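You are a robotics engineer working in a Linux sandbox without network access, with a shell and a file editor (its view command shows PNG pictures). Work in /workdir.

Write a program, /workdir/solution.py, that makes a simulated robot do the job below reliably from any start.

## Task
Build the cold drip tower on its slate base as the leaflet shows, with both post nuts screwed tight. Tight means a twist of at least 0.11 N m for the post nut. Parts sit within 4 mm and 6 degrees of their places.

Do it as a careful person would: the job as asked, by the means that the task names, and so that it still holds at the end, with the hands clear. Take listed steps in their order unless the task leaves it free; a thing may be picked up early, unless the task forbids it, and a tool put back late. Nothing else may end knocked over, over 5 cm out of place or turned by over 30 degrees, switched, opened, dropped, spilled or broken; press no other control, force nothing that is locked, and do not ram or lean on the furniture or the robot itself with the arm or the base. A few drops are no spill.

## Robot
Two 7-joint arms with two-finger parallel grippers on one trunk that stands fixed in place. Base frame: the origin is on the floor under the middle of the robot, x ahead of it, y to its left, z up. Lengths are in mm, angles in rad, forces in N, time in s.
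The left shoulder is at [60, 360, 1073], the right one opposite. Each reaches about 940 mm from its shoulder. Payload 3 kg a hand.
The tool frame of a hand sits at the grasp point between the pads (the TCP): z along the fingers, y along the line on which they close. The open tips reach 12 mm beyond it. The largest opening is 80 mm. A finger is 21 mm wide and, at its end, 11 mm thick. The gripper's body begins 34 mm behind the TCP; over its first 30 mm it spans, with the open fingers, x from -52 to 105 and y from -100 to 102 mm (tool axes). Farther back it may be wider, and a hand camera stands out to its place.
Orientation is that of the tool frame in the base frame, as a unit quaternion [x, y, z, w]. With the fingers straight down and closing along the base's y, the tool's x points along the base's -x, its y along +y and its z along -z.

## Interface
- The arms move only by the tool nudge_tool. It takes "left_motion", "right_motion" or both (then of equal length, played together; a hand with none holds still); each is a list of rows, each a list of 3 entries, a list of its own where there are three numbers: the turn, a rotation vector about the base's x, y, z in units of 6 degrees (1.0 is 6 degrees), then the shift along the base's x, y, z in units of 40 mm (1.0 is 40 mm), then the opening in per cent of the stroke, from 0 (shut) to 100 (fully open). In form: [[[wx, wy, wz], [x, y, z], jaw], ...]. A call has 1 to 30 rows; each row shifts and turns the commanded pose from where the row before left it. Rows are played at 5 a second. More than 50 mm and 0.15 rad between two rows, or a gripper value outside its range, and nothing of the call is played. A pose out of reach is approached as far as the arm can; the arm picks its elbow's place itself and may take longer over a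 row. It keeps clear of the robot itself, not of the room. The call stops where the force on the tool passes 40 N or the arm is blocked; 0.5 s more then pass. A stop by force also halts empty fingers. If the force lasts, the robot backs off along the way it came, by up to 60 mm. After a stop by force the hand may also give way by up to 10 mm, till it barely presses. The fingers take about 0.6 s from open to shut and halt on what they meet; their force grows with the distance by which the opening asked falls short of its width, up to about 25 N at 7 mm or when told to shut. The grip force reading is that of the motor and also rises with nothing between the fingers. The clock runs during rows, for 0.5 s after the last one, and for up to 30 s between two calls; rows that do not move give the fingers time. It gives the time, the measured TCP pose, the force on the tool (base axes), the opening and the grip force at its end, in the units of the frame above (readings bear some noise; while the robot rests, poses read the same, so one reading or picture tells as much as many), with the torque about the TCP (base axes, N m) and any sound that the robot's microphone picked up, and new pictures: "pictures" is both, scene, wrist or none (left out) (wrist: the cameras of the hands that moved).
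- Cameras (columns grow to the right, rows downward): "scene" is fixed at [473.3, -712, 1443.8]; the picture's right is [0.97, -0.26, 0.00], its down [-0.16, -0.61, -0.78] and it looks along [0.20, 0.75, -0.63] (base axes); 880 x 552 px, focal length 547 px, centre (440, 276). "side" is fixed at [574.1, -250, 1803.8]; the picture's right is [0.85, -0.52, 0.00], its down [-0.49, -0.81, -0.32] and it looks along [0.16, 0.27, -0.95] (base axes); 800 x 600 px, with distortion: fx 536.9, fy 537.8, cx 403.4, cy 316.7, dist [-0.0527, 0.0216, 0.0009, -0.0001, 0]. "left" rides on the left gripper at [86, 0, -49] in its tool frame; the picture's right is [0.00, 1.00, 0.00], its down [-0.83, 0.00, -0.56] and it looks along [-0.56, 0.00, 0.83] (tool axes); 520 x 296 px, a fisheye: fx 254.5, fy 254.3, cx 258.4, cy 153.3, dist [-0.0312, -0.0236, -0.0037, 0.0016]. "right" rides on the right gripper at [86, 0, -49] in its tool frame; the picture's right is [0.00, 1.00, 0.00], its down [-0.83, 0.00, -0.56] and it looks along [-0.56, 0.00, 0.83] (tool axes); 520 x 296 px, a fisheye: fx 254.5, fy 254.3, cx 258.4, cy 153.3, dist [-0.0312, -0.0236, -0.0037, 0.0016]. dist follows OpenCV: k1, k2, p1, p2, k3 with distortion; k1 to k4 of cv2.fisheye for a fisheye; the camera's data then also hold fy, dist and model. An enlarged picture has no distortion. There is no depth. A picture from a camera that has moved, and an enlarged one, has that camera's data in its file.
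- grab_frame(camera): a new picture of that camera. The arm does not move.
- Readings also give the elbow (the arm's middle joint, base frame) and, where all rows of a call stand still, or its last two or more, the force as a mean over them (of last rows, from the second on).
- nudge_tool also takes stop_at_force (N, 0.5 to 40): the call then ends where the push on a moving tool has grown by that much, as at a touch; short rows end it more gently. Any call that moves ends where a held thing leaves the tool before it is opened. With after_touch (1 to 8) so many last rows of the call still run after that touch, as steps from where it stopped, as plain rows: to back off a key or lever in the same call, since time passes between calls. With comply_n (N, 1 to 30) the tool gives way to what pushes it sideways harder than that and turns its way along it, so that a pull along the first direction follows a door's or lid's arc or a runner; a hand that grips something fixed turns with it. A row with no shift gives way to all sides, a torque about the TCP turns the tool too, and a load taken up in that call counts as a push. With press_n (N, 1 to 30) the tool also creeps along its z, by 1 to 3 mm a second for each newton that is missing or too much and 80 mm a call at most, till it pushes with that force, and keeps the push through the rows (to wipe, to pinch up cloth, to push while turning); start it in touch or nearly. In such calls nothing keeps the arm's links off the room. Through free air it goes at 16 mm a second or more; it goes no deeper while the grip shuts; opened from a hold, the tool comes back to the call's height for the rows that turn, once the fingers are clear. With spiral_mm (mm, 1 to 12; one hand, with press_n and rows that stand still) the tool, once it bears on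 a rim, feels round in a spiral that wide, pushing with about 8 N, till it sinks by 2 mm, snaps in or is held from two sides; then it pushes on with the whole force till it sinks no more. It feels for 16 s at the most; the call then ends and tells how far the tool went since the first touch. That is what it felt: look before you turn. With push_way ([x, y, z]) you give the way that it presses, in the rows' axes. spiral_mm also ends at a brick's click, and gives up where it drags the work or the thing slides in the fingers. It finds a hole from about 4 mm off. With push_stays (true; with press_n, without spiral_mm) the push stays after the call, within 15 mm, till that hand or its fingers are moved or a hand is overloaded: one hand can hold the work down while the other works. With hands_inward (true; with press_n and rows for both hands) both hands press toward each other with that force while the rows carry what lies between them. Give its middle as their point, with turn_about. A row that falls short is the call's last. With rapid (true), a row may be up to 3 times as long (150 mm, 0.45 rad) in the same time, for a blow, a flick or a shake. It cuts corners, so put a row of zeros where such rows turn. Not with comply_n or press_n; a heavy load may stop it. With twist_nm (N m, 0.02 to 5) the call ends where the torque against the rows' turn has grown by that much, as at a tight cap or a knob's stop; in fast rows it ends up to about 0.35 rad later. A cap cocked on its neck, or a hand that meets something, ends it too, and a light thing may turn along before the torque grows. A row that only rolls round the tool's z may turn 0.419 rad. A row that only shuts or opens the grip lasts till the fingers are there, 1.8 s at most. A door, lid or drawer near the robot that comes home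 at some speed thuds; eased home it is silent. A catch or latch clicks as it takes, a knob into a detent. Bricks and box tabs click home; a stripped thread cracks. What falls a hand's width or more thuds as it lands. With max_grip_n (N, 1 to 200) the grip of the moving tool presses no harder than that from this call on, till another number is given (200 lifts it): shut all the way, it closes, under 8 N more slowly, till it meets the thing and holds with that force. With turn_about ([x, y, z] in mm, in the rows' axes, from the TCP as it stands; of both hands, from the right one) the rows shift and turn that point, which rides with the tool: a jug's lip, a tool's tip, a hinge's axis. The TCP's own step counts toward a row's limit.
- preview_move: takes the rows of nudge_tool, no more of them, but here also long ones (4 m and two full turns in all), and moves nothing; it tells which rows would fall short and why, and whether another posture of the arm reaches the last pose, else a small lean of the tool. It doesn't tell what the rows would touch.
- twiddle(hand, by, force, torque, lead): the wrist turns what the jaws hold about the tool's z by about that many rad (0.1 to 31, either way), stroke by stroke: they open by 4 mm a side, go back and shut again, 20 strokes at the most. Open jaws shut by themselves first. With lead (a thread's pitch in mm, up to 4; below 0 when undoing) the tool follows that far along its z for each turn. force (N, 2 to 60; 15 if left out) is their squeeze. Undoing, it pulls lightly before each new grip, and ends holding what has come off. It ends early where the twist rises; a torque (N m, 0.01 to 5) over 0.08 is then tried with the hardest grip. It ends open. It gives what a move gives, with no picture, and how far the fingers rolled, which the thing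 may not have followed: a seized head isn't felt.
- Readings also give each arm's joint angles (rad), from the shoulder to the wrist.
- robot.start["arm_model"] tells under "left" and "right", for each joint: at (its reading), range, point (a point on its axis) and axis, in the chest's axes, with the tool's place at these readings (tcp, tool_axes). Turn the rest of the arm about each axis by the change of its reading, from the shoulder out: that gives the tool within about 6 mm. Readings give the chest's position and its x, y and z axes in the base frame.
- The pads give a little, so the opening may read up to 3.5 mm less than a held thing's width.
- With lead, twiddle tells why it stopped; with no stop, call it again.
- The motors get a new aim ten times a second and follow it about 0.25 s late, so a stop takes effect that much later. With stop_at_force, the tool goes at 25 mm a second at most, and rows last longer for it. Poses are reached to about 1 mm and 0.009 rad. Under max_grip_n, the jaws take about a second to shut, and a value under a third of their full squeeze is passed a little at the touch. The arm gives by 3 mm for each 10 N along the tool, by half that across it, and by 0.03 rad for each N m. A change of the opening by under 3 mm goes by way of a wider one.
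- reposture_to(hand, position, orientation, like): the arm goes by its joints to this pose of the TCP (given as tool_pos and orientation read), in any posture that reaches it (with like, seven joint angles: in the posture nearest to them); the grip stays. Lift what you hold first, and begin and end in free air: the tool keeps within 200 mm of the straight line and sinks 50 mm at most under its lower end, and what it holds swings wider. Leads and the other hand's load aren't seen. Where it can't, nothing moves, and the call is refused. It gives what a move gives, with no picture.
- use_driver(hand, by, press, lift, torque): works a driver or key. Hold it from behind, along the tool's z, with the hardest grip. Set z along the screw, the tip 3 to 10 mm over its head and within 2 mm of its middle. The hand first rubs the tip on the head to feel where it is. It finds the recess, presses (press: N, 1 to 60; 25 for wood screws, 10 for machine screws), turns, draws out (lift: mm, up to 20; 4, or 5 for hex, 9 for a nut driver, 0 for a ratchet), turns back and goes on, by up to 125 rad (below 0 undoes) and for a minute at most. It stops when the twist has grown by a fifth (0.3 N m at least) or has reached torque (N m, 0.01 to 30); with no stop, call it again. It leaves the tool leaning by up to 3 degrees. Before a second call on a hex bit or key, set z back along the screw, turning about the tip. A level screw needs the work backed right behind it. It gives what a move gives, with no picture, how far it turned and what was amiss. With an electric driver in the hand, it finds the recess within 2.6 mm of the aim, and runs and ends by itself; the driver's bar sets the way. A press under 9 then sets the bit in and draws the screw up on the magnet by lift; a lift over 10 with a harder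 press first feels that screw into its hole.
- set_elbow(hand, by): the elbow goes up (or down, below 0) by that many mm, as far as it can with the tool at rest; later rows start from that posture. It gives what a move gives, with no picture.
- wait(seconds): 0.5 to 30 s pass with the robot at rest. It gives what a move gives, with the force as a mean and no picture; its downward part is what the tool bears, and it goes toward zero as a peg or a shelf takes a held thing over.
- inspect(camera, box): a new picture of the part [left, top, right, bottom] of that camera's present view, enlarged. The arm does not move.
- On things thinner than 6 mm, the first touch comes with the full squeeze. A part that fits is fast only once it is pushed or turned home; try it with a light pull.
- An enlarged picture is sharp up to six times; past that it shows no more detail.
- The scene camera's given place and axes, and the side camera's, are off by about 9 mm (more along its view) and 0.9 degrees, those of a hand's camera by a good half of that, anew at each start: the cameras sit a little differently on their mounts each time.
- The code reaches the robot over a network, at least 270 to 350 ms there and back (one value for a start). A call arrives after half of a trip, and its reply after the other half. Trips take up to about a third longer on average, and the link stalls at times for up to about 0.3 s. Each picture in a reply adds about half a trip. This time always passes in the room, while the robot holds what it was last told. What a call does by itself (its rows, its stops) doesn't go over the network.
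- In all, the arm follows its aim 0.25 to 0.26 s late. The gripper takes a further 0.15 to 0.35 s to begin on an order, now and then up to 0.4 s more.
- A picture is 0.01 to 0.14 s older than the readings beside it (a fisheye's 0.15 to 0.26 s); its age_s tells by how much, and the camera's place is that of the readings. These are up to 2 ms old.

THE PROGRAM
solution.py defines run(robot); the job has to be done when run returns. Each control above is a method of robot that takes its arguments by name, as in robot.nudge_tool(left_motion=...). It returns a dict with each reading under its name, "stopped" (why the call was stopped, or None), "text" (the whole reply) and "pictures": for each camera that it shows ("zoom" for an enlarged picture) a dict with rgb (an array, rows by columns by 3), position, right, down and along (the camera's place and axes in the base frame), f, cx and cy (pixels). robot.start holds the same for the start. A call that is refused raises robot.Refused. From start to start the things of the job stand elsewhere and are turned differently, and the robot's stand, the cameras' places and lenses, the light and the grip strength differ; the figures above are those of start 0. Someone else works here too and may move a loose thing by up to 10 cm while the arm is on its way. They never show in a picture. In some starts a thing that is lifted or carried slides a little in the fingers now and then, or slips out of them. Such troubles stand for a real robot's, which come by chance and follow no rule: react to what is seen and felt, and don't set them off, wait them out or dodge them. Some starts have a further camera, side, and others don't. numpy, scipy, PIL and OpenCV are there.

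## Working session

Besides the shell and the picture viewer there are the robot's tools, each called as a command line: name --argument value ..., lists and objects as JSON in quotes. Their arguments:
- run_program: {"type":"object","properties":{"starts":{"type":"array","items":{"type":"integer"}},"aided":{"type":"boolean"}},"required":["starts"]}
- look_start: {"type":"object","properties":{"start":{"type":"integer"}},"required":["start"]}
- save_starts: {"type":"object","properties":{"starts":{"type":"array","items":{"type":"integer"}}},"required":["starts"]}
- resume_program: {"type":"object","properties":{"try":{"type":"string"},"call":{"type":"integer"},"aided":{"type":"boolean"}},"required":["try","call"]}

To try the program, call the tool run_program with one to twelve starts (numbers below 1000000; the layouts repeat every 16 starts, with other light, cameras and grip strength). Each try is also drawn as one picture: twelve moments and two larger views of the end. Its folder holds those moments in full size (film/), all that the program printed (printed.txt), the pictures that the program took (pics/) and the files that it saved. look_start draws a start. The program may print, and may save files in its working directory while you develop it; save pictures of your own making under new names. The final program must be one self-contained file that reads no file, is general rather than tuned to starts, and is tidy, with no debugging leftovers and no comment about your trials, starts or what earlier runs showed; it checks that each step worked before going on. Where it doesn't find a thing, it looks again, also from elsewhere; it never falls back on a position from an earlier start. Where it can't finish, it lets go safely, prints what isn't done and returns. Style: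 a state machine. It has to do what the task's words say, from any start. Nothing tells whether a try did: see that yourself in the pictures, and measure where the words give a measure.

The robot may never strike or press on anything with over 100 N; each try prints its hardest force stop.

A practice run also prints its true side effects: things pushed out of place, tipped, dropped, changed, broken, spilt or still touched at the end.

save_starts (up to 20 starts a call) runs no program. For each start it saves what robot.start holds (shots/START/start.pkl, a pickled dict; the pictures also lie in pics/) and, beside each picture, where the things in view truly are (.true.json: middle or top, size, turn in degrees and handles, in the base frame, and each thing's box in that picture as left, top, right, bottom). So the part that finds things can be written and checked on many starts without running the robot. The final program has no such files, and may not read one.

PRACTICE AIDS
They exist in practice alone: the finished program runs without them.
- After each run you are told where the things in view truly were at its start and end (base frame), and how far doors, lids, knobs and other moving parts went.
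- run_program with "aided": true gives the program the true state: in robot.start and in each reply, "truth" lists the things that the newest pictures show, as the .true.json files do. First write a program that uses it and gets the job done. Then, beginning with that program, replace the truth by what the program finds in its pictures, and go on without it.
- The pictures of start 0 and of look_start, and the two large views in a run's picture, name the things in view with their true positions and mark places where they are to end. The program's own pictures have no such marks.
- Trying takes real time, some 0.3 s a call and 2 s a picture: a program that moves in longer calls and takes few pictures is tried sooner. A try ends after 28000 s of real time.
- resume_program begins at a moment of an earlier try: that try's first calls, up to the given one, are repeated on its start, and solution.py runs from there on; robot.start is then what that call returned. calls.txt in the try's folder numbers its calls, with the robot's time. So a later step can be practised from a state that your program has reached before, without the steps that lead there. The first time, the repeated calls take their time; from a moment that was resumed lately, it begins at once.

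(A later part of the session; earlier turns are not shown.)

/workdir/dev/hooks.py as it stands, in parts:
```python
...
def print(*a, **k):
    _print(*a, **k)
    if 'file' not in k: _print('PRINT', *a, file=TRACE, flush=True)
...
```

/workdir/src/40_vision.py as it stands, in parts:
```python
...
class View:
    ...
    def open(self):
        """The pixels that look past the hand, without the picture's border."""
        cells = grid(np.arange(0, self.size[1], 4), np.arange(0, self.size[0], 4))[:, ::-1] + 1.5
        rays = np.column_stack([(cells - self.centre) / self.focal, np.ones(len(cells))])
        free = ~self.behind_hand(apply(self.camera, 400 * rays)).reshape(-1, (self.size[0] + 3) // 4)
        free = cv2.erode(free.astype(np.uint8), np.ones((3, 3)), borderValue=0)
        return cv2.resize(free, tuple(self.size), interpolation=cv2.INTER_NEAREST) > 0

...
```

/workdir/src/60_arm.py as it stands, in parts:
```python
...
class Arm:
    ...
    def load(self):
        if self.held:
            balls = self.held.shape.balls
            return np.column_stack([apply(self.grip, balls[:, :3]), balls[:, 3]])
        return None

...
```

```bash
cd /workdir; cat src/50_room.py src/55_search.py; sed -n 1,75p src/20_shapes.py
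```

```text
# ----------------------------------------------------------------------------- room and routes

TABLE_HEIGHT = 748.0
MAT_MIDDLE, MAT_HALF, MAT_THICKNESS = np.array([71.0, 0]), np.array([210.0, 380]), 8.0
AMPLE = 40.0
TRAVEL_GAP = 22.0
STATE_SCALE = np.array([1, 1, 1, 200, 200, 200.0])


def tool_poses(states):
    """Poses of a hand from its states: x, y, z, yaw, roll and tilt (camera upward is above 0)."""
    rotation = Rotation.from_euler("ZXY", states[..., 3:].reshape(-1, 3)).as_matrix() @ DOWNWARD
    return frame(states[..., :3], rotation.reshape(states.shape[:-1] + (3, 3)))


def hand_balls(gap):
    """Spheres (x, y, z, radius) that fill a hand in its tool frame; the finger tips come first."""
    fingers = [[x, s * (gap / 2 + out), z, r] for xs, out, z, r in
               (((-4, 4), 6, 5.5, 6.5), ((-4, 4), 6.5, -4, 6.5), ((0,), 10, -15, 10.5), ((0,), 13, -28, 13))
               for x in xs for s in (-1, 1)]
    return np.vstack([
        fingers, grid([0], steps(84, 14), [-57], [20.5]), grid([0], steps(72, 24), [-84, -100], [31]),
        grid([-41], [-7, 7], [-59, -77], [13]), [[90, 0, -70, 24], [65, 0, -83, 13], [45, 0, -91, 13]],
        grid([0], [0], [-140, -175, -207, -242], [49]), grid([0], [-68, -36, 36, 68], [-140], [34])])


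class Limb:
    """The build of one arm: what it reaches, and where its links then are."""

    UPPER, FORE, WRIST, HAND, DROP = 326.6, 392.8, 88.0, 207.0, 12.1 * DEG
    ROLL_MIDDLE, ROLL_RANGE = -0.785, 2.86

    def __init__(self, shoulder):
        self.shoulder = shoulder
        self.side = np.sign(shoulder[1])

    def state(self, poses):
        """The states of tool poses, with the yaw counted the way that the wrist can wind."""
        many = poses.reshape(-1, 4, 4)
        angles, out = Rotation.from_matrix(many[:, :3, :3] @ DOWNWARD).as_euler("ZXY"), spot(many) - self.shoulder
        about = np.arctan2(out[:, 1], out[:, 0]) + self.side * (self.ROLL_MIDDLE + self.posture(many)[2])
        angles[:, 0] = about + wrap(angles[:, 0] - about)
        return np.column_stack([spot(many), angles]).reshape(poses.shape[:-2] + (6,))

    def posture(self, poses):
        """For each tool pose: the joints' leeway (about mm), spheres along the forearm, and the wrist's roll."""
        axis, hub = poses[:, :3, 2], spot(poses, -self.HAND)
        back = unit(across(self.shoulder + 300 * UP - hub, axis))
        for _ in range(5):
            wrist = hub + self.WRIST * back
            span, way = norm(wrist - self.shoulder), unit(wrist - self.shoulder)
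            up = unit(across(UP, way))
            along = np.minimum((span ** 2 + self.UPPER ** 2 - self.FORE ** 2) / (2 * span), self.UPPER)
            elbow = self.shoulder + along[:, None] * way
            elbow += np.sqrt(np.maximum(self.UPPER ** 2 - along ** 2, 0))[:, None] * up
            line = unit(wrist - elbow)
            top = unit(across(up, line))
            forearm = line * np.cos(self.DROP) - top * np.sin(self.DROP)
            back = -unit(across(forearm, axis))
        bend = np.arccos(np.clip(dot(forearm, axis), -1, 1))
        twist = np.arccos(np.clip(-dot(unit(across(axis, forearm)), unit(across(top, forearm))), -1, 1))
        roll = np.arctan2(dot(np.cross(back, poses[:, :3, 0]), axis), dot(back, poses[:, :3, 0]))
        roll = wrap(-self.side * roll - self.ROLL_MIDDLE)
        outward = dot(elbow - self.shoulder, unit(across(way, UP)))
        angles = np.min([bend - 0.25, 2.6 - bend, 2.0 - twist, self.ROLL_RANGE - 0.12 - np.abs(roll)], axis=0)
        leeway = np.min([self.UPPER + self.FORE - 2 - span, outward - 25, 200 * angles], axis=0)
        inward = -self.side * unit(np.cross(forearm, axis))
        centres = [wrist - s * forearm + k * inward for s, k in
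                   ((0, 0), (55, 0), (110, 0), (165, 0), (220, 0), (280, 0), (0, 78), (55, 78), (110, 70))]
        return leeway, np.stack(centres + [(hub + wrist) / 2], axis=1), roll


class Room:
    """The table with its things, the leaflet behind them and the wall shelf above."""

    def __init__(self):
        self.things = []
        self.base = None

    @property
    def floor(self):
        return TABLE_HEIGHT if self.base is None else spot(self.base.pose)[2]

    @property
    def middle(self):
        """The middle of the mat, seen from above."""
        return np.zeros(2) if self.base is None else spot(self.base.pose)[:2] + MAT_MIDDLE

    def add(self, thing, with_stand):
        """Notes a thing; one that stands is set exactly upright, on its stand if it has one."""
        self.things.append(thing)
        if lean(thing.pose) < 4 * DEG:
            foot = np.append(thing.middle[:2], self.level(thing.middle))
            rotation = turn(heading(thing.pose) * UP)
            thing.pose = frame(foot + RAISED.get(thing.kind, 0) * UP, rotation)
            if with_stand and STANDS.get(thing.kind, "ring") != "ring":
                self.things.append(Thing(STANDS[thing.kind], frame(foot, rotation)))

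    def without(self, *things):
        return [thing for thing in self.things if thing not in things]

    def beyond_mat(self, points):
        """How far each point lies outside the mat, seen from above; below 0 inside."""
        if self.base is None:
            return np.full(points.shape[:-1], -AMPLE)
        return (np.abs(points[..., :2] - self.middle) - MAT_HALF).max(axis=-1)

    def level(self, points):
        """The height of the mat or the table under each point."""
        return self.floor - MAT_THICKNESS * (self.beyond_mat(points) > 0)

    def ground(self, points):
        """The distance of each point from the mat and the table."""
        up, out = points[..., 2] - self.floor, self.beyond_mat(points) - 1
        return np.minimum(up + MAT_THICKNESS, np.where(out > 0, np.hypot(out, np.maximum(up, 0)), up))

    def places(self, step, border=28):
        """Points all over the mat and the strip of table round it."""
        return self.middle + grid(*[steps(half + border, step) for half in MAT_HALF])

    def walls(self, points):
        if self.base is None:
            return np.full(points.shape[:-1], AMPLE * 10)
        out, up = points[..., 0] - spot(self.base.pose)[0], points[..., 2] - self.floor
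        before, below = 150 - out, 515 - up
        shelf = np.hypot(np.maximum(before, 0), np.maximum(below, 0)) + np.minimum(np.maximum(before, below), 0)
        return np.minimum(shelf, 0.93 * (290 + 0.4 * up - out))

    def gaps(self, centres, radii, things):
        """The gap between each of many spheres and the nearest of some things, up to AMPLE."""
        least, radii = np.full(centres.shape[:-1], AMPLE), np.broadcast_to(radii, centres.shape[:-1])
        low = (centres - radii[..., None]).reshape(-1, 3).min(axis=0)
        high = (centres + radii[..., None]).reshape(-1, 3).max(axis=0)
        for thing in things:
            middle, reach = thing.middle, np.hypot(thing.shape.radius, thing.shape.height / 2) + AMPLE
            if np.all((middle > low - reach) & (middle < high + reach)):
                apart = centres - middle
                near = np.einsum("...i,...i", apart, apart) < (radii + reach) ** 2
                least[near] = np.minimum(least[near], thing.distance(centres[near]) - radii[near])
        return least

    def clearance(self, limb, poses, gap, things, load=None):
        """For each tool pose, the least gap of arm, hand and load, and the leeway of the joints."""
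        leeway, links, _ = limb.posture(poses)
        clear, some = np.full(len(poses), -AMPLE), leeway > 0
        if some.any():
            balls = hand_balls(gap) if load is None else np.vstack([hand_balls(gap), load])
            centres = np.concatenate([apply(poses[some], balls[:, :3]), links[some]], axis=1)
            radii = np.concatenate([balls[:, 3], np.full(links.shape[1], 62.0)])
            over_floor = self.ground(centres) - radii
            over_floor[:, :12] = np.where(over_floor[:, :12] > 0.5, AMPLE, -1)
            other_arm = limb.side * centres[..., 1] + 330 - radii
            clear[some] = np.min([self.gaps(centres, radii, things), self.walls(centres) - radii,
                                  over_floor, other_arm], axis=(0, 2))
        return clear, leeway

    def route(self, limb, start, goal, gap, things, load=None):
        """States that lead from start to goal clear of everything, by preference high up; or None."""
        end_gaps, end_leeway = self.clearance(limb, tool_poses(np.array([start, goal])), gap, things, load)
        if end_leeway[1] <= 0 or end_gaps[1] < 0:
            return None

        def free(states):
            clear, leeway = self.clearance(limb, tool_poses(states), gap, things, load)
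            away = norm((states[:, None] - [start, goal]) * STATE_SCALE)
            wanted = np.minimum(TRAVEL_GAP, (end_gaps - 1.5 + 0.12 * away).min(axis=1))
            return ((clear >= wanted) & (leeway > 0)) | (away[:, 0] < 12)

        for count in (60, 300, 900):
            nodes = self._waypoints(limb, start, goal, count)
            nodes = np.vstack([start, goal, nodes[free(nodes)][:count // 5 + 30]])
            apart = nodes[:, None] - nodes
            low = np.clip((self.floor + 210 - nodes[:, 2]) / 120, 0, 1)
            cost = norm(apart * STATE_SCALE) + 1.5 * norm(apart[..., :2]) * (low[:, None] + low) + 50
            known = set()
            for _ in range(count * 2):
                total, before = dijkstra(cost, indices=0, return_predecessors=True)
                if np.isinf(total[1]):
                    break
                chain = [1]
                while chain[0]:
                    chain.insert(0, before[chain[0]])
                for a, b in zip(chain, chain[1:]):
                    if (a, b) not in known:
                        samples = int(norm(apart[a, b] * STATE_SCALE) / 9) + 2
                        if not free(np.linspace(nodes[a], nodes[b], samples)).all():
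                            cost[a, b] = cost[b, a] = 0
                            break
                        known.add((a, b))
                else:
                    return nodes[chain]
        return None

    def _waypoints(self, limb, start, goal, count):
        ends = np.array([start, goal])
        heights = [start[2], goal[2]] + list(self.floor + np.array([170, 215, 280, 350, 420]))
        plain = [[*place[:2], z, *way[3:]] for z in heights for place in ends for way in ends]
        chance = np.random.default_rng(count)
        mixed = start + (goal - start) * np.clip(chance.uniform(-0.4, 1.4, (count, 6)), 0, 1)
        mixed[:, :3] += chance.uniform([-170, -130, -20], [30, 130, 240], (count, 3))
        mixed[:, 3] += chance.normal(0, 0.5, count) * (np.arange(count) % 3 == 0)
        return np.vstack([plain, mixed])


# --------------------------------------------------------------------------------------- search

def resting(kind, rotation, places, level):
    """Poses of a kind, turned so, with its middle over places and its lowest point at a level."""
    shape = SHAPES[kind]
    height = np.broadcast_to(level + shape.depth(rotation[2]), places.shape[:-1])
    middles = np.concatenate([places, height[..., None]], axis=-1)
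    return frame(middles - rotation[:, 2] * shape.height / 2, rotation)


def attitudes(kind, upright):
    """Rotations in which a kind stands, or else in which it may lean or lie."""
    shape, lengthwise = SHAPES[kind], turn(90 * DEG * UP)
    if isinstance(shape, Slab):
        return [lengthwise] if upright else list(turn(np.outer(np.arange(0, 180, 4) * DEG, UP)))
    if upright:
        return [lengthwise]
    lever, rotations = max(shape.height / 2, shape.radius / 2), []
    for angle in [20 * DEG] + [angle for angle in shape.leans() if angle > 0.1]:
        count = 1 + int(2 * np.pi * lever * abs(np.sin(angle)) / (3 + lever / 16))
        rotations += [turn(2 * np.pi * k / count * UP) @ turn([0, angle, 0]) for k in range(count)]
    return rotations


def sightings(views, kind, poses, slack):
    """How much of its outline and colour the views show for a kind at many equally turned poses."""
    sums, shape = np.zeros((4, len(poses))), SHAPES[kind]
    tiles = np.floor((spot(poses) - spot(poses).min(axis=0))[:, :2] / 112) @ [1000, 1]
    for tile in np.unique(tiles):
        some = tiles == tile
        there = Thing(kind, poses[some].mean(axis=0))
        for view in views:
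            scale = view.scale(there.middle)
            if view.inside(view.project(there.middle[None]), -56 * scale)[0]:
                apart = scale * np.clip(max(shape.radius, shape.height / 3) / 3.5, 4, 10)
                sums[:2, some] += edge_scores(view, there, poses[some], slack, (), apart, True)
                sums[2:, some] += np.sum(view.likeness(kind, apply(poses[some], shape.marks)), axis=2)
    return sums[0] / (sums[1] + 15) * np.sqrt(sums[2] / (sums[3] + 1))


def overlaps(thing, others):
    """Whether a thing would fill the same space as another that it can't stand in."""
    balls = apply(thing.pose, thing.shape.balls[:, :3])
    return any(np.min(other.distance(balls) - thing.shape.balls[:, 3]) < -7 for other in others
               if STANDS.get(thing.kind) != other.kind and STANDS.get(other.kind) != thing.kind)


def credit(views, thing, share):
    """How well the views bear out a thing of which that share of the outline was found."""
    like, shown = np.sum([view.likeness(thing.kind, apply(thing.pose, thing.shape.marks)) for view in views],
                         axis=(0, 2))
    return share * np.sqrt(like / (shown + 1))


def promising(views, kind, room, places, others):
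    """Those places over which the views show something of a kind's colour that is no known thing."""
    shape = SHAPES[kind]
    points = np.column_stack([places, room.level(places) + min(shape.radius, shape.height / 2)])
    like, shown = np.sum([view.likeness(kind, points) for view in views], axis=0)
    worth = like / (shown + 0.5) * (room.gaps(points, 0.0, others) > 0.5 * min(shape.radius, shape.height))
    return places[np.argsort(-worth)[:800]]


def search(views, kind, room, places, others, upright=True, count=4):
    """The likeliest things of a kind over some places, best first, each with its credit."""
    if kind == "needle" and upright:
        stands = [other for other in others if other.kind != STANDS[kind]]
        return [(Thing(kind, thing.pose), worth)
                for thing, worth in search(views, "needle in its stand", room, places, stands)]
    if not upright and kind in TINTS:
        places = promising(views, kind, room, places, others)
    guesses = []
    for rotation in attitudes(kind, upright):
        poses = resting(kind, rotation, places, room.level(places) + RAISED.get(kind, 0) * upright)
        scores = sightings(views, kind, poses, 2.4 if upright else 3.0)
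        for _ in range(25 if upright else 6):
            best = scores.argmax()
            guesses.append((scores[best], Thing(kind, poses[best])))
            scores[norm(places - places[best]) < 22] = 0
    guesses = [thing for score, thing in sorted(guesses, key=lambda guess: -guess[0])
               if score > 0.15 and not overlaps(thing, others)]
    found = []
    for guess in guesses[:count if upright else 3 * count]:
        showing = [view for view in views if view.inside(view.project(guess.middle[None]), 10)[0]]
        swing = 0.03 if upright else 0.2
        spread = [2, 2, 1 if upright else 4, swing, swing, swing]
        if showing:
            thing, share = locate(showing, guess, [3, 3, 0 if upright else 6, 0, 0, 0], spread, others, step=1.5)
            found.append((thing, credit(showing, thing, share)))
    return sorted(found, key=lambda pair: -pair[1])


# --------------------------------------------------------------------------------------- shapes

class Turned:
    """A solid of revolution about z, given by its outline as (radius, height) corners."""

    CELL = 0.25

    def __init__(self, outline, clear=False, unseen=()):
        self.outline = np.array(outline, float)
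        self.radius, self.height = self.outline.max(axis=0)
        self.clear = clear
        self.rims = np.array([c for c in outline if c[0] > 0 and c not in unseen], float)
        sides = [(a, b) for a, b in zip(outline, outline[1:])
                 if b[1] - a[1] > 2 * abs(b[0] - a[0]) and min(a[0], b[0]) > 0]
        self.sides = np.array(sides, float).reshape(-1, 2, 2)
        size = (int(self.height / self.CELL) + 3, int(self.radius / self.CELL) + 3)
        self.solid = np.zeros(size, np.uint8)
        corners = np.round((self.outline / self.CELL + [-0.5, 0.5]) * 16).astype(np.int32)
        cv2.fillPoly(self.solid, [corners], 1, shift=4)
        axis_side = cv2.copyMakeBorder(self.solid, 0, 0, 2, 0, cv2.BORDER_REPLICATE)
        self.solid = cv2.erode(axis_side, np.ones((3, 3)))[:, 2:].astype(bool)
        self.solid[[0, -1]] = self.solid[:, -1] = False
        self.drums = self._drums()

    def _drums(self):
        """A stack of cylinders (radius, bottom, top) that holds the solid."""
        drums = []
        for a, b in zip(self.outline, self.outline[1:]):
            radius = max(a[0], b[0])
            if b[1] <= a[1]:
                continue
            if drums and abs(drums[-1][0] - radius) < 1 and drums[-1][2] == a[1]:
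                drums[-1] = (max(radius, drums[-1][0]), drums[-1][1], b[1])
            else:
                drums.append((radius, a[1], b[1]))
        return drums

    def holds(self, points):
        radius = np.hypot(points[..., 0], points[..., 1]) / self.CELL
        row = np.clip(points[..., 2] / self.CELL + 1, 0, self.solid.shape[0] - 1)
        return self.solid[row.astype(int), np.minimum(radius, self.solid.shape[1] - 1).astype(int)]

    def distance(self, points):
        radius, least = np.hypot(points[..., 0], points[..., 1]), np.inf
        for r, bottom, top in self.drums:
            out, over = radius - r, np.abs(points[..., 2] - (bottom + top) / 2) - (top - bottom) / 2
            gap = np.hypot(np.maximum(out, 0), np.maximum(over, 0))
            least = np.minimum(least, gap + np.minimum(np.maximum(out, over), 0))
        return least

    def edges(self, eye, spacing):
        """Points and directions of the rims, and of the sides as they stand out against an eye."""
        lines = [circle(0, 0, z, r, spacing) for r, z in self.rims]
        away = np.hypot(eye[0], eye[1])
        for (r0, z0), (r1, z1) in self.sides:
            if away > 1.2 * max(r0, r1):
                for sign in (-1, 1):
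                    angle = np.arctan2(eye[1], eye[0]) + sign * np.arccos(r0 / away)
                    way = np.array([np.cos(angle), np.sin(angle), 0])
                    lines.append(segment(way * r0 + UP * z0, way * r1 + UP * z1, spacing))
        return tuple(np.concatenate(part) for part in zip(*lines))

    @cached_property
    def marks(self):
        """A few points, spread through the solid, at which to judge its colour."""
        heights, radii = np.nonzero(self.solid)
        bulk = np.cumsum(radii + 1.0)
        chosen = np.searchsorted(bulk, (np.arange(14) + 0.5) / 14 * bulk[-1])
        angle, radii = 2.4 * np.arange(14), 0.9 * radii[chosen]
        return self.CELL * np.column_stack([radii * np.cos(angle), radii * np.sin(angle), heights[chosen]])

    def hull(self, border):
        """Points that enclose the solid with a border."""
```

```bash
cd /workdir; sed -n 372,395p runs/022_start23/trace.txt | cut -c1-250; grep -n -E "search nut|examine nut" runs/022_start23/trace.txt | cut -c1-250; grep -n -E "^approach nut" runs/022_start23/trace.txt; python3 - <<'E'
import json,glob
for s in (7,15,4,0,11):
    for f in sorted(glob.glob(f'/workdir/shots/{s}/**/*.true.json',recursive=True))[:4]:
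        T=json.load(open(f)); T=T.get('things',T) if isinstance(T,dict) else T
        for t in T:
            if 'nut' in t['name'] or (s==4 and 'basket' in t['name']): print(s,f[-22:],{k:v for k,v in t.items() if k in('name','centre','tilt','yaw','size')})
E
```

```text
release shelf #418 t=1160.6 cpu=227 short=-0.03 tool=[-89.8  -0.3 -21.9]
verify shelf #420 t=1164.5 cpu=227
    TRUTH [('r shelf', [665, 10, 1029], -90, 0)]
    v148 shelf share=0.91 credit=0.80 d=[-0.2  0.1 -0.2] at=[ 664.5   10.1 1024. ] lean=[-0.2  0.2]
    v148 shelf share=0.86 credit=0.76 d=[-0.1  0.5  0. ] at=[ 664.6   10.6 1024.2] lean=[0. 0.]
choose shelf #422 t=1164.5 cpu=227
approach nut #422 t=1164.5 cpu=227 right cost=10 step=11 from=[ 631.3 -146.5  758.1] tilt=-12
    v149 nut share=0.77 credit=0.74 d=[0.4 0.2 0.1] at=[ 631.7 -146.2  748.3] lean=[0. 0.]
    #428 nudge_tool {'stop_at_force': 6} p=[633.2, -153.7, 803.7] F=[0.3, 0.3, -0.8] M=[-0.01, 0.0, -0.01] gap=47.1 stopped in row 4 (right hand): FORCE
PRINT approach: the hand met something over the nut
recover nut #428 t=1183.8 cpu=228
withdraw nut #428 t=1183.8 cpu=228
    #430 nudge_tool {'stop_at_force': 15} p=[635.9, -162.6, 843.4] F=[-0.4, -0.6, -1.0] M=[-0.03, -0.01, 0.01] gap=47.1 
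recheck nut #430 t=1187.3 cpu=228
    v150 nut share=0.67 credit=0.65 d=[-0.5 -0.5  1. ] at=[ 631.2 -146.7  749.3] lean=[-0.1 -0.3]
    examine nut [ 631.7 -146.2  758.2] v151 -> [ 631.2 -146.8  759.1] 0 0.67 0.65
choose nut #434 t=1195.6 cpu=230
approach nut #434 t=1195.6 cpu=235 right cost=19 step=11 from=[ 631.2 -146.8  759.1] tilt=-0
    v152 nut share=0.68 credit=0.65 d=[ 0.7  0.1 -0.3] at=[ 631.9 -146.6  749. ] lean=[-0.1 -0.3]
    #438 nudge_tool {'stop_at_force': 6} p=[631.8, -148.6, 769.7] F=[0.7, -0.3, -0.2] M=[-0.03, 0.03, -0.01] gap=47.1 
grasp nut #438 t=1212.7 cpu=235
    v153 nut share=0.65 credit=0.62 d=[ 0.3 -0.2 -0.2] at=[ 632.2 -146.8  748.8] lean=[-0.  -0.1]
    #440 nudge_tool {'stop_at_force': 6} p=[632.9, -148.0, 763.6] F=[-0.5, -0.2, -0.1] M=[-0.02, 0.0, -0.02] gap=47.1 
lift nut #441 t=1217.2 cpu=236
17:    search nut up=True n=24805 v17..28 6s [([631, -146, 759], 0.85), ([604, 409, 750], 0.37), ([706, -159, 758], 0.22), ([716, 180, 758], 0.16)]
18:    examine nut [603.6 408.9 750.1] v34 -> [604.8 409.6 751.5] 9 0.33 0.3
21:    search nut up=False n=24805 v17..28 11s [([604, 411, 751], 0.56), ([603, 411, 753], 0.52), ([603, 411, 753], 0.52), ([604, 411, 752], 0.47)]
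22:    examine nut [603.8 411.5 751.5] v36 -> [603.9 410.1 753. ] 19 0.29 0.26
26:    search nut up=True n=24805 v37..48 7s [([602, 411, 750], 0.44), ([500, 312, 750], 0.36), ([500, 52, 750], 0.26)]
27:    examine nut [602.3 410.7 750.2] v50 -> [604.1 409.3 751.5] 10 0.3 0.27
28:    examine nut [499.6 311.8 750. ] v52 -> [498.9 307.8 749.8] 5 0.17 0.13
29:    examine nut [499.6  51.9 750. ] v54 -> [497.2  55.7 745.1] 6 0.2 0.14
30:    search nut up=False n=24805 v37..48 10s [([603, 411, 752], 0.51), ([605, 409, 755], 0.5), ([604, 411, 754], 0.5), ([604, 411, 754], 0.48)]
31:    examine nut [603.3 410.5 752.4] v56 -> [604.2 410.2 752.6] 19 0.28 0.24
35:    search nut up=True n=24805 v57..68 5s [([602, 411, 750], 0.46), ([500, 315, 750], 0.34), ([500, 288, 750], 0.32)]
36:    examine nut [602.1 410.7 750.2] v70 -> [604.3 410.4 752.3] 12 0.28 0.25
37:    examine nut [499.7 314.6 750. ] v72 -> [499.4 313.  751.9] 9 0.17 0.15
38:    examine nut [499.7 287.9 750. ] v74 -> [497.5 287.7 747.1] 2 0.18 0.14
39:    search nut up=False n=24805 v57..68 9s [([603, 411, 753], 0.57), ([603, 411, 753], 0.52), ([603, 411, 753], 0.51), ([604, 411, 754], 0.51)]
40:    examine nut [603.2 411.2 753.1] v76 -> [604.5 409.4 751.8] 23 0.31 0.29
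56:    search nut up=True n=3550 v80..81 1s [([866, 203, 758], 0.17), ([866, 172, 758], 0.12), ([918, 219, 758], 0.09)]
57:    search nut up=False n=3550 v80..81 3s [([922, 192, 763], 0.19), ([927, 193, 765], 0.19), ([936, 196, 756], 0.18), ([934, 193, 757], 0.17)]
387:    examine nut [ 631.7 -146.2  758.2] v151 -> [ 631.2 -146.8  759.1] 0 0.67 0.65
378:approach nut #422 t=1164.5 cpu=227 right cost=10 step=11 from=[ 631.3 -146.5  758.1] tilt=-12
389:approach nut #434 t=1195.6 cpu=235 right cost=19 step=11 from=[ 631.2 -146.8  759.1] tilt=-0
419:approach nut #456 t=1245.3 cpu=239 left cost=6 step=11 from=[ 664.7   83.4 1051.6] tilt=0
7 ics/000_left.true.json {'name': 'post nut', 'centre': [605.0, 409.0, 753.0], 'size': [27.0, 27.0, 20.0], 'yaw': -156.0, 'tilt': 84}
7 ics/000_left.true.json {'name': 'post nut', 'centre': [632.0, -147.0, 758.0], 'size': [27.0, 27.0, 20.0], 'yaw': -14.0, 'tilt': 0}
7 cs/000_right.true.json {'name': 'post nut', 'centre': [605.0, 409.0, 753.0], 'size': [27.0, 27.0, 20.0], 'yaw': -156.0, 'tilt': 84}
7 cs/000_right.true.json {'name': 'post nut', 'centre': [632.0, -147.0, 758.0], 'size': [27.0, 27.0, 20.0], 'yaw': -14.0, 'tilt': 0}
7 cs/000_scene.true.json {'name': 'post nut', 'centre': [605.0, 409.0, 753.0], 'size': [27.0, 27.0, 20.0], 'yaw': -156.0, 'tilt': 84}
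7 cs/000_scene.true.json {'name': 'post nut', 'centre': [632.0, -147.0, 758.0], 'size': [27.0, 27.0, 20.0], 'yaw': -14.0, 'tilt': 0}
7 ics/000_side.true.json {'name': 'post nut', 'centre': [605.0, 409.0, 753.0], 'size': [27.0, 27.0, 20.0], 'yaw': -156.0, 'tilt': 84}
7 ics/000_side.true.json {'name': 'post nut', 'centre': [632.0, -147.0, 758.0], 'size': [27.0, 27.0, 20.0], 'yaw': -14.0, 'tilt': 0}
15 ics/000_left.true.json {'name': 'post nut', 'centre': [648.0, 351.0, 751.0], 'size': [27.0, 27.0, 20.0], 'yaw': -77.0, 'tilt': 6}
15 ics/000_left.true.json {'name': 'post nut', 'centre': [622.0, -347.0, 758.0], 'size': [27.0, 27.0, 20.0], 'yaw': 152.0, 'tilt': 0}
15 cs/000_right.true.json {'name': 'post nut', 'centre': [648.0, 351.0, 751.0], 'size': [27.0, 27.0, 20.0], 'yaw': -77.0, 'tilt': 6}
15 cs/000_right.true.json {'name': 'post nut', 'centre': [622.0, -347.0, 758.0], 'size': [27.0, 27.0, 20.0], 'yaw': 152.0, 'tilt': 0}
15 cs/000_scene.true.json {'name': 'post nut', 'centre': [648.0, 351.0, 751.0], 'size': [27.0, 27.0, 20.0], 'yaw': -77.0, 'tilt': 6}
15 cs/000_scene.true.json {'name': 'post nut', 'centre': [622.0, -347.0, 758.0], 'size': [27.0, 27.0, 20.0], 'yaw': 152.0, 'tilt': 0}
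15 ics/000_side.true.json {'name': 'post nut', 'centre': [648.0, 351.0, 751.0], 'size': [27.0, 27.0, 20.0], 'yaw': -77.0, 'tilt': 6}
15 ics/000_side.true.json {'name': 'post nut', 'centre': [622.0, -347.0, 758.0], 'size': [27.0, 27.0, 20.0], 'yaw': 152.0, 'tilt': 0}
4 ics/000_left.true.json {'name': 'coffee basket', 'centre': [831.0, 402.0, 769.0], 'size': [52.0, 52.0, 48.0], 'yaw': 85.0, 'tilt': 22}
4 ics/000_left.true.json {'name': 'post nut', 'centre': [699.0, 239.0, 758.0], 'size': [27.0, 27.0, 20.0], 'yaw': 62.0, 'tilt': 0}
4 ics/000_left.true.json {'name': 'post nut', 'centre': [703.0, -354.0, 758.0], 'size': [27.0, 27.0, 20.0], 'yaw': -27.0, 'tilt': 0}
4 cs/000_right.true.json {'name': 'coffee basket', 'centre': [831.0, 402.0, 769.0], 'size': [52.0, 52.0, 48.0], 'yaw': 85.0, 'tilt': 22}
4 cs/000_right.true.json {'name': 'post nut', 'centre': [699.0, 239.0, 758.0], 'size': [27.0, 27.0, 20.0], 'yaw': 62.0, 'tilt': 0}
4 cs/000_right.true.json {'name': 'post nut', 'centre': [703.0, -354.0, 758.0], 'size': [27.0, 27.0, 20.0], 'yaw': -27.0, 'tilt': 0}
4 cs/000_scene.true.json {'name': 'coffee basket', 'centre': [831.0, 402.0, 769.0], 'size': [52.0, 52.0, 48.0], 'yaw': 85.0, 'tilt': 22}
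4 cs/000_scene.true.json {'name': 'post nut', 'centre': [699.0, 239.0, 758.0], 'size': [27.0, 27.0, 20.0], 'yaw': 62.0, 'tilt': 0}
4 cs/000_scene.true.json {'name': 'post nut', 'centre': [703.0, -354.0, 758.0], 'size': [27.0, 27.0, 20.0], 'yaw': -27.0, 'tilt': 0}
4 ics/000_side.true.json {'name': 'coffee basket', 'centre': [831.0, 402.0, 769.0], 'size': [52.0, 52.0, 48.0], 'yaw': 85.0, 'tilt': 22}
4 ics/000_side.true.json {'name': 'post nut', 'centre': [699.0, 239.0, 758.0], 'size': [27.0, 27.0, 20.0], 'yaw': 62.0, 'tilt': 0}
4 ics/000_side.true.json {'name': 'post nut', 'centre': [703.0, -354.0, 758.0], 'size': [27.0, 27.0, 20.0], 'yaw': -27.0, 'tilt': 0}
0 ics/000_left.true.json {'name': 'post nut', 'centre': [870.0, 404.0, 750.0], 'size': [27.0, 27.0, 20.0], 'yaw': 98.0, 'tilt': 0}
0 ics/000_left.true.json {'name': 'post nut', 'centre': [890.0, -345.0, 758.0], 'size': [27.0, 27.0, 20.0], 'yaw': 50.0, 'tilt': 0}
0 cs/000_right.true.json {'name': 'post nut', 'centre': [870.0, 404.0, 750.0], 'size': [27.0, 27.0, 20.0], 'yaw': 98.0, 'tilt': 0}
0 cs/000_right.true.json {'name': 'post nut', 'centre': [890.0, -345.0, 758.0], 'size': [27.0, 27.0, 20.0], 'yaw': 50.0, 'tilt': 0}
0 cs/000_scene.true.json {'name': 'post nut', 'centre': [870.0, 404.0, 750.0], 'size': [27.0, 27.0, 20.0], 'yaw': 98.0, 'tilt': 0}
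0 cs/000_scene.true.json {'name': 'post nut', 'centre': [890.0, -345.0, 758.0], 'size': [27.0, 27.0, 20.0], 'yaw': 50.0, 'tilt': 0}
0 ics/000_side.true.json {'name': 'post nut', 'centre': [870.0, 404.0, 750.0], 'size': [27.0, 27.0, 20.0], 'yaw': 98.0, 'tilt': 0}
0 ics/000_side.true.json {'name': 'post nut', 'centre': [890.0, -345.0, 758.0], 'size': [27.0, 27.0, 20.0], 'yaw': 50.0, 'tilt': 0}
11 ics/000_left.true.json {'name': 'post nut', 'centre': [849.0, 305.0, 750.0], 'size': [27.0, 27.0, 20.0], 'yaw': -126.0, 'tilt': 0}
11 ics/000_left.true.json {'name': 'post nut', 'centre': [548.0, -141.0, 758.0], 'size': [27.0, 27.0, 20.0], 'yaw': 162.0, 'tilt': 0}
11 cs/000_right.true.json {'name': 'post nut', 'centre': [849.0, 305.0, 750.0], 'size': [27.0, 27.0, 20.0], 'yaw': -126.0, 'tilt': 0}
11 cs/000_right.true.json {'name': 'post nut', 'centre': [548.0, -141.0, 758.0], 'size': [27.0, 27.0, 20.0], 'yaw': 162.0, 'tilt': 0}
11 cs/000_scene.true.json {'name': 'post nut', 'centre': [849.0, 305.0, 750.0], 'size': [27.0, 27.0, 20.0], 'yaw': -126.0, 'tilt': 0}
11 cs/000_scene.true.json {'name': 'post nut', 'centre': [548.0, -141.0, 758.0], 'size': [27.0, 27.0, 20.0], 'yaw': 162.0, 'tilt': 0}
11 ics/000_side.true.json {'name': 'post nut', 'centre': [849.0, 305.0, 750.0], 'size': [27.0, 27.0, 20.0], 'yaw': -126.0, 'tilt': 0}
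11 ics/000_side.true.json {'name': 'post nut', 'centre': [548.0, -141.0, 758.0], 'size': [27.0, 27.0, 20.0], 'yaw': 162.0, 'tilt': 0}
```

```bash
cd /workdir; sed -n 75,170p src/20_shapes.py; cat src/40_vision.py
```

```text
        """Points that enclose the solid with a border."""
        return np.vstack([circle(0, 0, z, self.radius + border, 10)[0] for z in (-border, self.height + border)])

    def depth(self, up):
        """How far the solid reaches below its middle when up, in its own frame, points upward."""
        return np.max(self.outline[:, 0] * np.hypot(up[0], up[1]) - (self.outline[:, 1] - self.height / 2) * up[2])

    def leans(self):
        """The angles from upright at which the solid can rest on a table."""
        hull = cv2.convexHull(np.vstack([self.outline, self.outline * [-1, 1]]).astype(np.float32))[:, 0]
        sides = np.roll(hull, -1, axis=0) - hull
        return np.unique(np.abs(np.arctan2(sides[:, 1], sides[:, 0]))[norm(sides) > 9.5].round(2))

    @cached_property
    def balls(self):
        """Spheres (x, y, z, radius) that stand for the solid while it is carried."""
        balls = []
        for r, bottom, top in self.drums:
            size = min(r, 8.0) if r > 14 else r
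            inset = min(0.7 * size, (top - bottom) / 2)
            count = 1 if size == r else 12
            for z in np.linspace(bottom + inset, top - inset, int((top - bottom) / 12) + 1):
                for angle in np.arange(count) * 2 * np.pi / count:
                    balls.append([(r - size) * np.cos(angle), (r - size) * np.sin(angle), z, size])
        return np.array(balls)


class Slab:
    """A block, long along x, with round holes (x, radius) and raised rims (radius, height)."""

    clear = False

    def __init__(self, length, width, height, holes, rims=()):
        self.half = np.array([length, width, height]) / 2
        self.height, self.radius = height, np.hypot(length, width) / 2
        self.holes, self.rims = holes, rims
        x, y, z = self.half
        self.balls = grid(np.linspace(5 - x, x - 5, 15), [5 - y, 0, y - 5], [z], [z + 1])
        self.marks = grid(np.linspace(8 - x, x - 8, 6), [8 - y, y - 8], [height])

    def distance(self, points):
        out = np.abs(points - UP * self.half[2]) - self.half
        return norm(np.maximum(out, 0)) + np.minimum(out.max(axis=-1), 0)

    def holds(self, points):
        inside = self.distance(points) < -0.25
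        for x, r in self.holes:
            inside &= np.hypot(points[..., 0] - x, points[..., 1]) > r + 0.25
        return inside

    def edges(self, eye, spacing):
        corners = self.half * [[1, 1, 2], [1, -1, 2], [-1, -1, 2], [-1, 1, 2]]
        lines = [segment(a * level, b * level, 2 * spacing)
                 for a, b in zip(corners, np.roll(corners, 1, axis=0))
                 for level in ([1, 1, 1], [1, 1, 0])[:1 if self.rims else 2]]
        lines += [circle(x, 0, self.height, r, spacing / 2) for x, r in self.holes]
        lines += [circle(0, 0, z, r, spacing) for r, z in self.rims]
        return tuple(np.concatenate(part) for part in zip(*lines))

    def hull(self, border):
        return box_around(UP * self.half[2], self.half + border)

    def depth(self, up):
        return self.half @ np.abs(up)

    def leans(self):
        return [0.0]


def circle(x, y, z, radius, spacing):
    count = max(8, int(2 * np.pi * radius / spacing))
    angle = np.arange(count) * 2 * np.pi / count
    way = np.stack([np.cos(angle), np.sin(angle), 0 * angle], axis=1)
    return np.array([x, y, z]) + radius * way, np.cross(UP, way)


def segment(a, b, spacing):
    count = max(1, int(norm(b - a) / spacing))
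    share = (np.arange(count)[:, None] + 0.5) / count
    return a + share * (b - a), np.tile(unit(b - a), (count, 1))


def in_the_way(shape, points, eye):
    """Whether the shape, in its own frame, lies between each of the points and the eye."""
    way = unit(eye - points)
    middle = UP * shape.height / 2
    reach = np.hypot(shape.radius, shape.height / 2)
    nearest = dot(middle - points, way)
    half = np.sqrt(np.maximum(reach ** 2 - dot(points - middle, points - middle) + nearest ** 2, 0))
    start, end = np.maximum(nearest - half, 0.4), np.minimum(nearest + half, norm(eye - points))
    some = end > start
    share = np.linspace(0, 1, 44) ** 1.7
    along = start[some, None] + share * (end - start)[some, None]
    hidden = np.zeros(len(points), bool)
    hidden[some] = shape.holds(points[some, None] + along[..., None] * way[some, None]).any(axis=1)
    return hidden


# --------------------------------------------------------------------------------------- vision

class View:
    """An enlarged picture of a hand camera, with the pose of the hand that took it."""

    DIRECTIONS = 8

    def __init__(self, picture, mount, tool, gap):
        self.rgb = picture["rgb"]
        self.size = np.array(self.rgb.shape[1::-1])
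        self.focal = picture["f"]
        self.centre = np.array([picture["cx"], picture["cy"]]) - 0.5
        self.stated = camera_pose(picture)
        self.mount, self.tool, self.gap = mount, tool, gap
        self.tone = cv2.GaussianBlur(np.sqrt(self.rgb.astype(np.float32) + 6) * 16, (0, 0), 0.9)
        self._responses = {}

    @property
    def camera(self):
        return self.stated @ self.mount

    def project(self, points, camera=None):
        local = apply(inverse(self.camera if camera is None else camera), points)
        return self.focal * local[..., :2] / np.maximum(local[..., 2:], 1.0) + self.centre

    def scale(self, point):
        """Pixels to the mm at a point."""
        return self.focal / max(20.0, (point - spot(self.camera)) @ self.camera[:3, 2])

    def inside(self, pixels, border=3):
        return np.all((pixels > border) & (pixels < self.size - 1 - border), axis=-1)

    def behind_hand(self, points):
        """Whether the hand's own body or fingers hide each of the points."""
        local = apply(inverse(self.tool), np.vstack([points, spot(self.camera)]))
        eye, way = local[-1], local[:-1] - local[-1]
        way = np.where(np.abs(way) < 1e-6, 1e-6, way)
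        hidden, g = np.zeros(len(points), bool), self.gap / 2
        boxes = [((-32, -104, -120), (22, 104, -36))]
        for s in (-1, 1):
            boxes += [((-11.5, s * (g - 0.5), -12), (11.5, s * (g + 16), 13.5)),
                      ((-13, s * (g + 5), -40), (13, s * (g + 27), -8))]
        for a, b in boxes:
            near, far = (np.array(a) - eye) / way, (np.array(b) - eye) / way
            enter, leave = np.minimum(near, far).max(axis=1), np.maximum(near, far).min(axis=1)
            hidden |= (enter < leave) & (enter < 1) & (leave > 0)
        return hidden

    @cached_property
    def open(self):
        """The pixels that look past the hand, without the picture's border."""
        cells = grid(np.arange(0, self.size[1], 4), np.arange(0, self.size[0], 4))[:, ::-1] + 1.5
        rays = np.column_stack([(cells - self.centre) / self.focal, np.ones(len(cells))])
        free = ~self.behind_hand(apply(self.camera, 400 * rays)).reshape(-1, (self.size[0] + 3) // 4)
        free = cv2.erode(free.astype(np.uint8), np.ones((3, 3)), borderValue=0)
        return cv2.resize(free, tuple(self.size), interpolation=cv2.INTER_NEAREST) > 0

    def sample(self, image, pixels):
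        flat = pixels.reshape(-1, pixels.shape[-2], 2).astype(np.float32)
        values = cv2.remap(image, flat[..., 0], flat[..., 1], cv2.INTER_LINEAR,
                           borderMode=cv2.BORDER_REPLICATE)
        return values.reshape(pixels.shape[:-1] + image.shape[2:])

    @cached_property
    def slopes(self):
        """The products xx, xy and yy of the slopes of tone."""
        dx = cv2.Sobel(self.tone, cv2.CV_32F, 1, 0, scale=1 / 8)
        dy = cv2.Sobel(self.tone, cv2.CV_32F, 0, 1, scale=1 / 8)
        return [cv2.GaussianBlur(np.mean(a * b, axis=2), (0, 0), 0.8)
                for a, b in ((dx, dx), (dx, dy), (dy, dy))]

    @cached_property
    def faint(self):
        """The least slope of tone that counts as an edge in this picture."""
        return max(0.35, 2.5 * np.percentile(np.sqrt(self.slopes[0] + self.slopes[2]), 30))

    @cached_property
    def tints(self):
        """For each pixel its lightness, redness and blueness, as logarithms against the pale mat."""
        colour = np.log(cv2.GaussianBlur(self.rgb, (0, 0), 1.5).astype(np.float32) + 4)
        some = colour[::4, ::4].reshape(-1, 3)
        colour -= np.median(some[some.min(axis=1) >= np.percentile(some.min(axis=1), 75)], axis=0)
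        return colour @ np.array([[1 / 3, 1, 0], [1 / 3, -1, -1], [1 / 3, 0, 1]], np.float32)

    def likeness(self, kind, points):
        """How much the colour at each of many points is that of a kind, and whether it is shown."""
        pixels = np.clip(self.project(points) + 0.5, 0, self.size - 1).astype(int)
        shown = self.open[pixels[..., 1], pixels[..., 0]]
        if kind not in TINTS:
            return shown * 1.0, shown
        *tint, lightness_spread = TINTS[kind]
        miss = (self.tints[pixels[..., 1], pixels[..., 0]] - tint) / [lightness_spread, 0.11, 0.11]
        return shown / (1 + (dot(miss, miss) / 4) ** 2), shown

    def response(self, slack):
        """For each direction, how surely an edge that faces that way lies within slack pixels."""
        slack = int(round(slack))
        if slack not in self._responses:
            xx, xy, yy = self.slopes
            strength = np.sqrt(np.hypot(xx - yy, 2 * xy))
            facing = 0.5 * np.arctan2(2 * xy, xx - yy)
            crest = strength / (cv2.dilate(strength, np.ones((3, 3))) + 1e-6)
            sure = strength ** 2 / (strength ** 2 + self.faint ** 2) * crest
            disc = cv2.getStructuringElement(cv2.MORPH_ELLIPSE, (2 * slack + 1,) * 2)
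            layers = []
            for k in range(self.DIRECTIONS):
                fit = np.maximum(np.cos(2 * (facing - k * np.pi / self.DIRECTIONS)), 0) ** 2
                layer = cv2.dilate(sure * np.minimum(1.3 * fit, 1).astype(np.float32), disc)
                layer = cv2.GaussianBlur(layer, (0, 0), 0.5 + 0.4 * slack)
                layers.append((255 * layer).astype(np.uint8))
            self._responses[slack] = np.stack(layers)
        return self._responses[slack]


def camera_pose(picture):
    axes = np.array([picture["right"], picture["down"], picture["along"]], float).T
    return frame(picture["position"], Rotation.from_matrix(axes).as_matrix())


def outline(view, thing, others=(), pixels_apart=4.0, whole=False):
    """The edges of a thing that a view shows: points in its own frame, pixels and their normals.

    With whole, they include those that lie outside the picture or behind the hand.
    """
    eye = spot(view.camera)
    own_eye = apply(inverse(thing.pose), eye[None])[0]
    points, ways = thing.shape.edges(own_eye, pixels_apart / view.scale(thing.middle))
    world = apply(thing.pose, points)
    keep = (world - eye) @ view.camera[:3, 2] > 15
    if not whole:
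        keep &= view.inside(view.project(world))
        keep[keep] = ~view.behind_hand(world[keep])
    if not thing.shape.clear:
        keep[keep] = ~in_the_way(thing.shape, points[keep], own_eye)
    for other in others:
        if other is not thing and not other.shape.clear and keep.any():
            keep[keep] = ~other.hides(world[keep], eye)
    pixels = view.project(world[keep])
    along = unit(view.project(world[keep] + 0.1 * ways[keep] @ thing.pose[:3, :3].T) - pixels)
    return points[keep], pixels, along[:, ::-1] * [1, -1]


def edge_scores(view, thing, poses, slack, others=(), pixels_apart=9.0, whole=False):
    """The summed edge response of a thing at each of some nearby poses, and the points counted."""
    points, _, normals = outline(view, thing, others, pixels_apart, whole)
    facing = np.round(np.arctan2(normals[:, 1], normals[:, 0]) / np.pi * view.DIRECTIONS).astype(int)
    pixels = np.clip(view.project(apply(poses, points)) + 0.5, 0, view.size - 1).astype(int)
    shown = view.open[pixels[..., 1], pixels[..., 0]] | (not whole)
    layers = view.response(slack * view.scale(thing.middle))
    values = layers[facing % view.DIRECTIONS, pixels[..., 1], pixels[..., 0]] * shown
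    return values.sum(axis=1) / 255, shown.sum(axis=1)


def find_edges(view, pixels, normals, reach):
    """How far along each normal the likeliest edge lies, and how sure it is."""
    along = steps(reach + 2, 0.5)
    sideways = normals[:, None, ::-1] * [1, -1]
    line = pixels[:, None] + along[:, None] * normals[:, None]
    tone = sum(view.sample(view.tone, line + s * sideways) for s in (-1.2, 0, 1.2)) / 3
    slope = np.sqrt(np.mean((tone[:, 4:] - tone[:, :-4]) ** 2, axis=2)) / 2
    along, mid = along[3:-3], slope[:, 1:-1]
    crest = (mid >= slope[:, :-2]) & (mid > slope[:, 2:])
    worth = crest * np.sqrt(mid) * np.exp(-0.5 * (along / (0.7 * reach)) ** 2)
    rows, best = np.arange(len(pixels)), worth.argmax(axis=1)
    before, top, after = (slope[rows, best + k] for k in range(3))
    between = np.clip(0.25 * (before - after) / np.minimum(before - 2 * top + after, -1e-6), -0.3, 0.3)
    return along[best] + between, crest[rows, best] * top ** 2 / (top ** 2 + view.faint ** 2)


def fit_edges(views, model, spread, reaches, others=()):
    """Adjusts parameters until outlines lie on the pictures' edges.

    model(parameters) gives a thing and a camera pose for each view; spread says how far from zero
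    each parameter is expected to be. Returns the parameters and the share of the outline found.
    """
    values, share = np.zeros(len(spread)), 0.0
    for reach in reaches:
        matches = []
        for k, (view, (thing, camera)) in enumerate(zip(views, model(values))):
            as_seen = Thing(thing.kind, view.camera @ inverse(camera) @ thing.pose)
            points, pixels, normals = outline(view, as_seen, others)
            if len(points) > 8:
                window = max(1.5, reach * view.scale(as_seen.middle))
                offsets, sure = find_edges(view, pixels, normals, window)
                matches.append((k, points, pixels + offsets[:, None] * normals, normals, sure, window))
        if not matches:
            return values, 0.0

        def misses(values):
            state = model(values)
            return [dot(views[k].project(apply(state[k][0].pose, points), state[k][1]) - found, normals)
                    for k, points, found, normals, _, _ in matches]

        for _ in range(3):
            weights = [np.sqrt(m[4] / (1 + (miss / max(0.6, 0.3 * m[5])) ** 2)) / 3
                       for m, miss in zip(matches, misses(values))]

            def cost(values):
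                return np.concatenate([w * miss for w, miss in zip(weights, misses(values))]
                                      + [values / spread])

            now = cost(values)
            slope = np.stack([(cost(values + d) - now) / d.sum() for d in np.diag(spread) * 1e-3], axis=1)
            values = values - np.linalg.lstsq(slope, now, rcond=None)[0]
        hits = np.concatenate([m[4] * (np.abs(miss) < 1.3) for m, miss in zip(matches, misses(values))])
        share = hits.sum() / max(len(hits), 50)
    return values, share


def nudged(pose, pivot, axes, change):
    """A pose after a shift and a turn about a pivot, both given along axes; also for many."""
    rotation = turn(change[..., 3:] @ axes.T)
    position = pivot + change[..., :3] @ axes.T + rotation @ (spot(pose) - pivot)
    return frame(position, rotation @ pose[:3, :3])


def locate(views, thing, search, spread, others=(), pivot=None, axes=np.eye(3), step=1.0):
    """Finds a thing near its pose: first over a grid of changes, then by fitting its edges.

    search and spread give, for three shifts and three turns, how far to look and how far the fit
    may stray. Returns the thing as found and the share of its outline that was seen.
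    """
    pivot = thing.middle if pivot is None else pivot
    others = [other for other in others if other is not thing]
    lever = max(thing.shape.radius, thing.shape.height / 1.5)
    changes = grid(*[steps(reach, step if k < 3 else step / lever) for k, reach in enumerate(search)])
    poses = nudged(thing.pose, pivot, axes, changes)
    scores = sum(edge_scores(view, thing, poses, 0.4 * step, others)[0] for view in views)
    best = np.argmax(scores * (1 - 0.04 * norm(changes / (np.array(search) + 1e-6)) ** 2))
    start, pivot = poses[best], pivot + axes @ changes[best, :3]
    free = np.flatnonzero(spread)

    def model(values):
        change = np.zeros(6)
        change[free] = values
        moved = Thing(thing.kind, nudged(start, pivot, axes, change))
        return [(moved, view.camera) for view in views]

    reaches = np.geomspace(1.2 * step, 0.4, 3 + int(step))
    values, share = fit_edges(views, model, np.array(spread, float)[free], reaches, others)
    return model(values)[0][0], share


def calibrate(views, base):
    """Finds the base's pose and how the cameras of the views truly sit; returns how well that fits."""
    mounts = list({id(view.mount): view.mount for view in views}.values())
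    which = [[mount is view.mount for mount in mounts].index(True) for view in views]
    spread = np.array([12, 12, 4, 0.05] + [6, 6, 9, 0.012, 0.012, 0.012, 0.003] * len(mounts))

    def unpack(values):
        pose = frame(spot(base.pose) + values[:3], turn(values[3] * UP) @ base.pose[:3, :3])
        return pose, [frame(v[:3], turn(v[3:6]) / [1 + v[6], 1 + v[6], 1]) for v in values[4:].reshape(-1, 7)]

    def model(values):
        pose, errors = unpack(values + first)
        return [(Thing("base", pose), view.stated @ errors[k]) for view, k in zip(views, which)]

    marks = grid([-POST_X, 0, POST_X], [-30, 30], [base.shape.height])
    search, loose = [30, 30, 33, 0, 0, 0], [4, 4, 6, 0.02, 0.02, 0.02]
    seen = [view.project(apply(locate([view], base, search, loose, step=3)[0].pose, marks)) for view in views]

    def misses(values):
        return np.concatenate([(view.project(apply(thing.pose, marks), camera) - pixels).ravel() / 3
                               for view, (thing, camera), pixels in zip(views, model(values), seen)]
                              + [values / spread])

    first = np.zeros(len(spread))
    first = least_squares(misses, first, x_scale=spread, loss="soft_l1").x
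    values, share = fit_edges(views, model, spread, (2.0, 1.2, 0.8, 0.6))
    base.pose, errors = unpack(values + first)
    for mount, error in zip(mounts, errors):
        mount[:] = error
    return share
```

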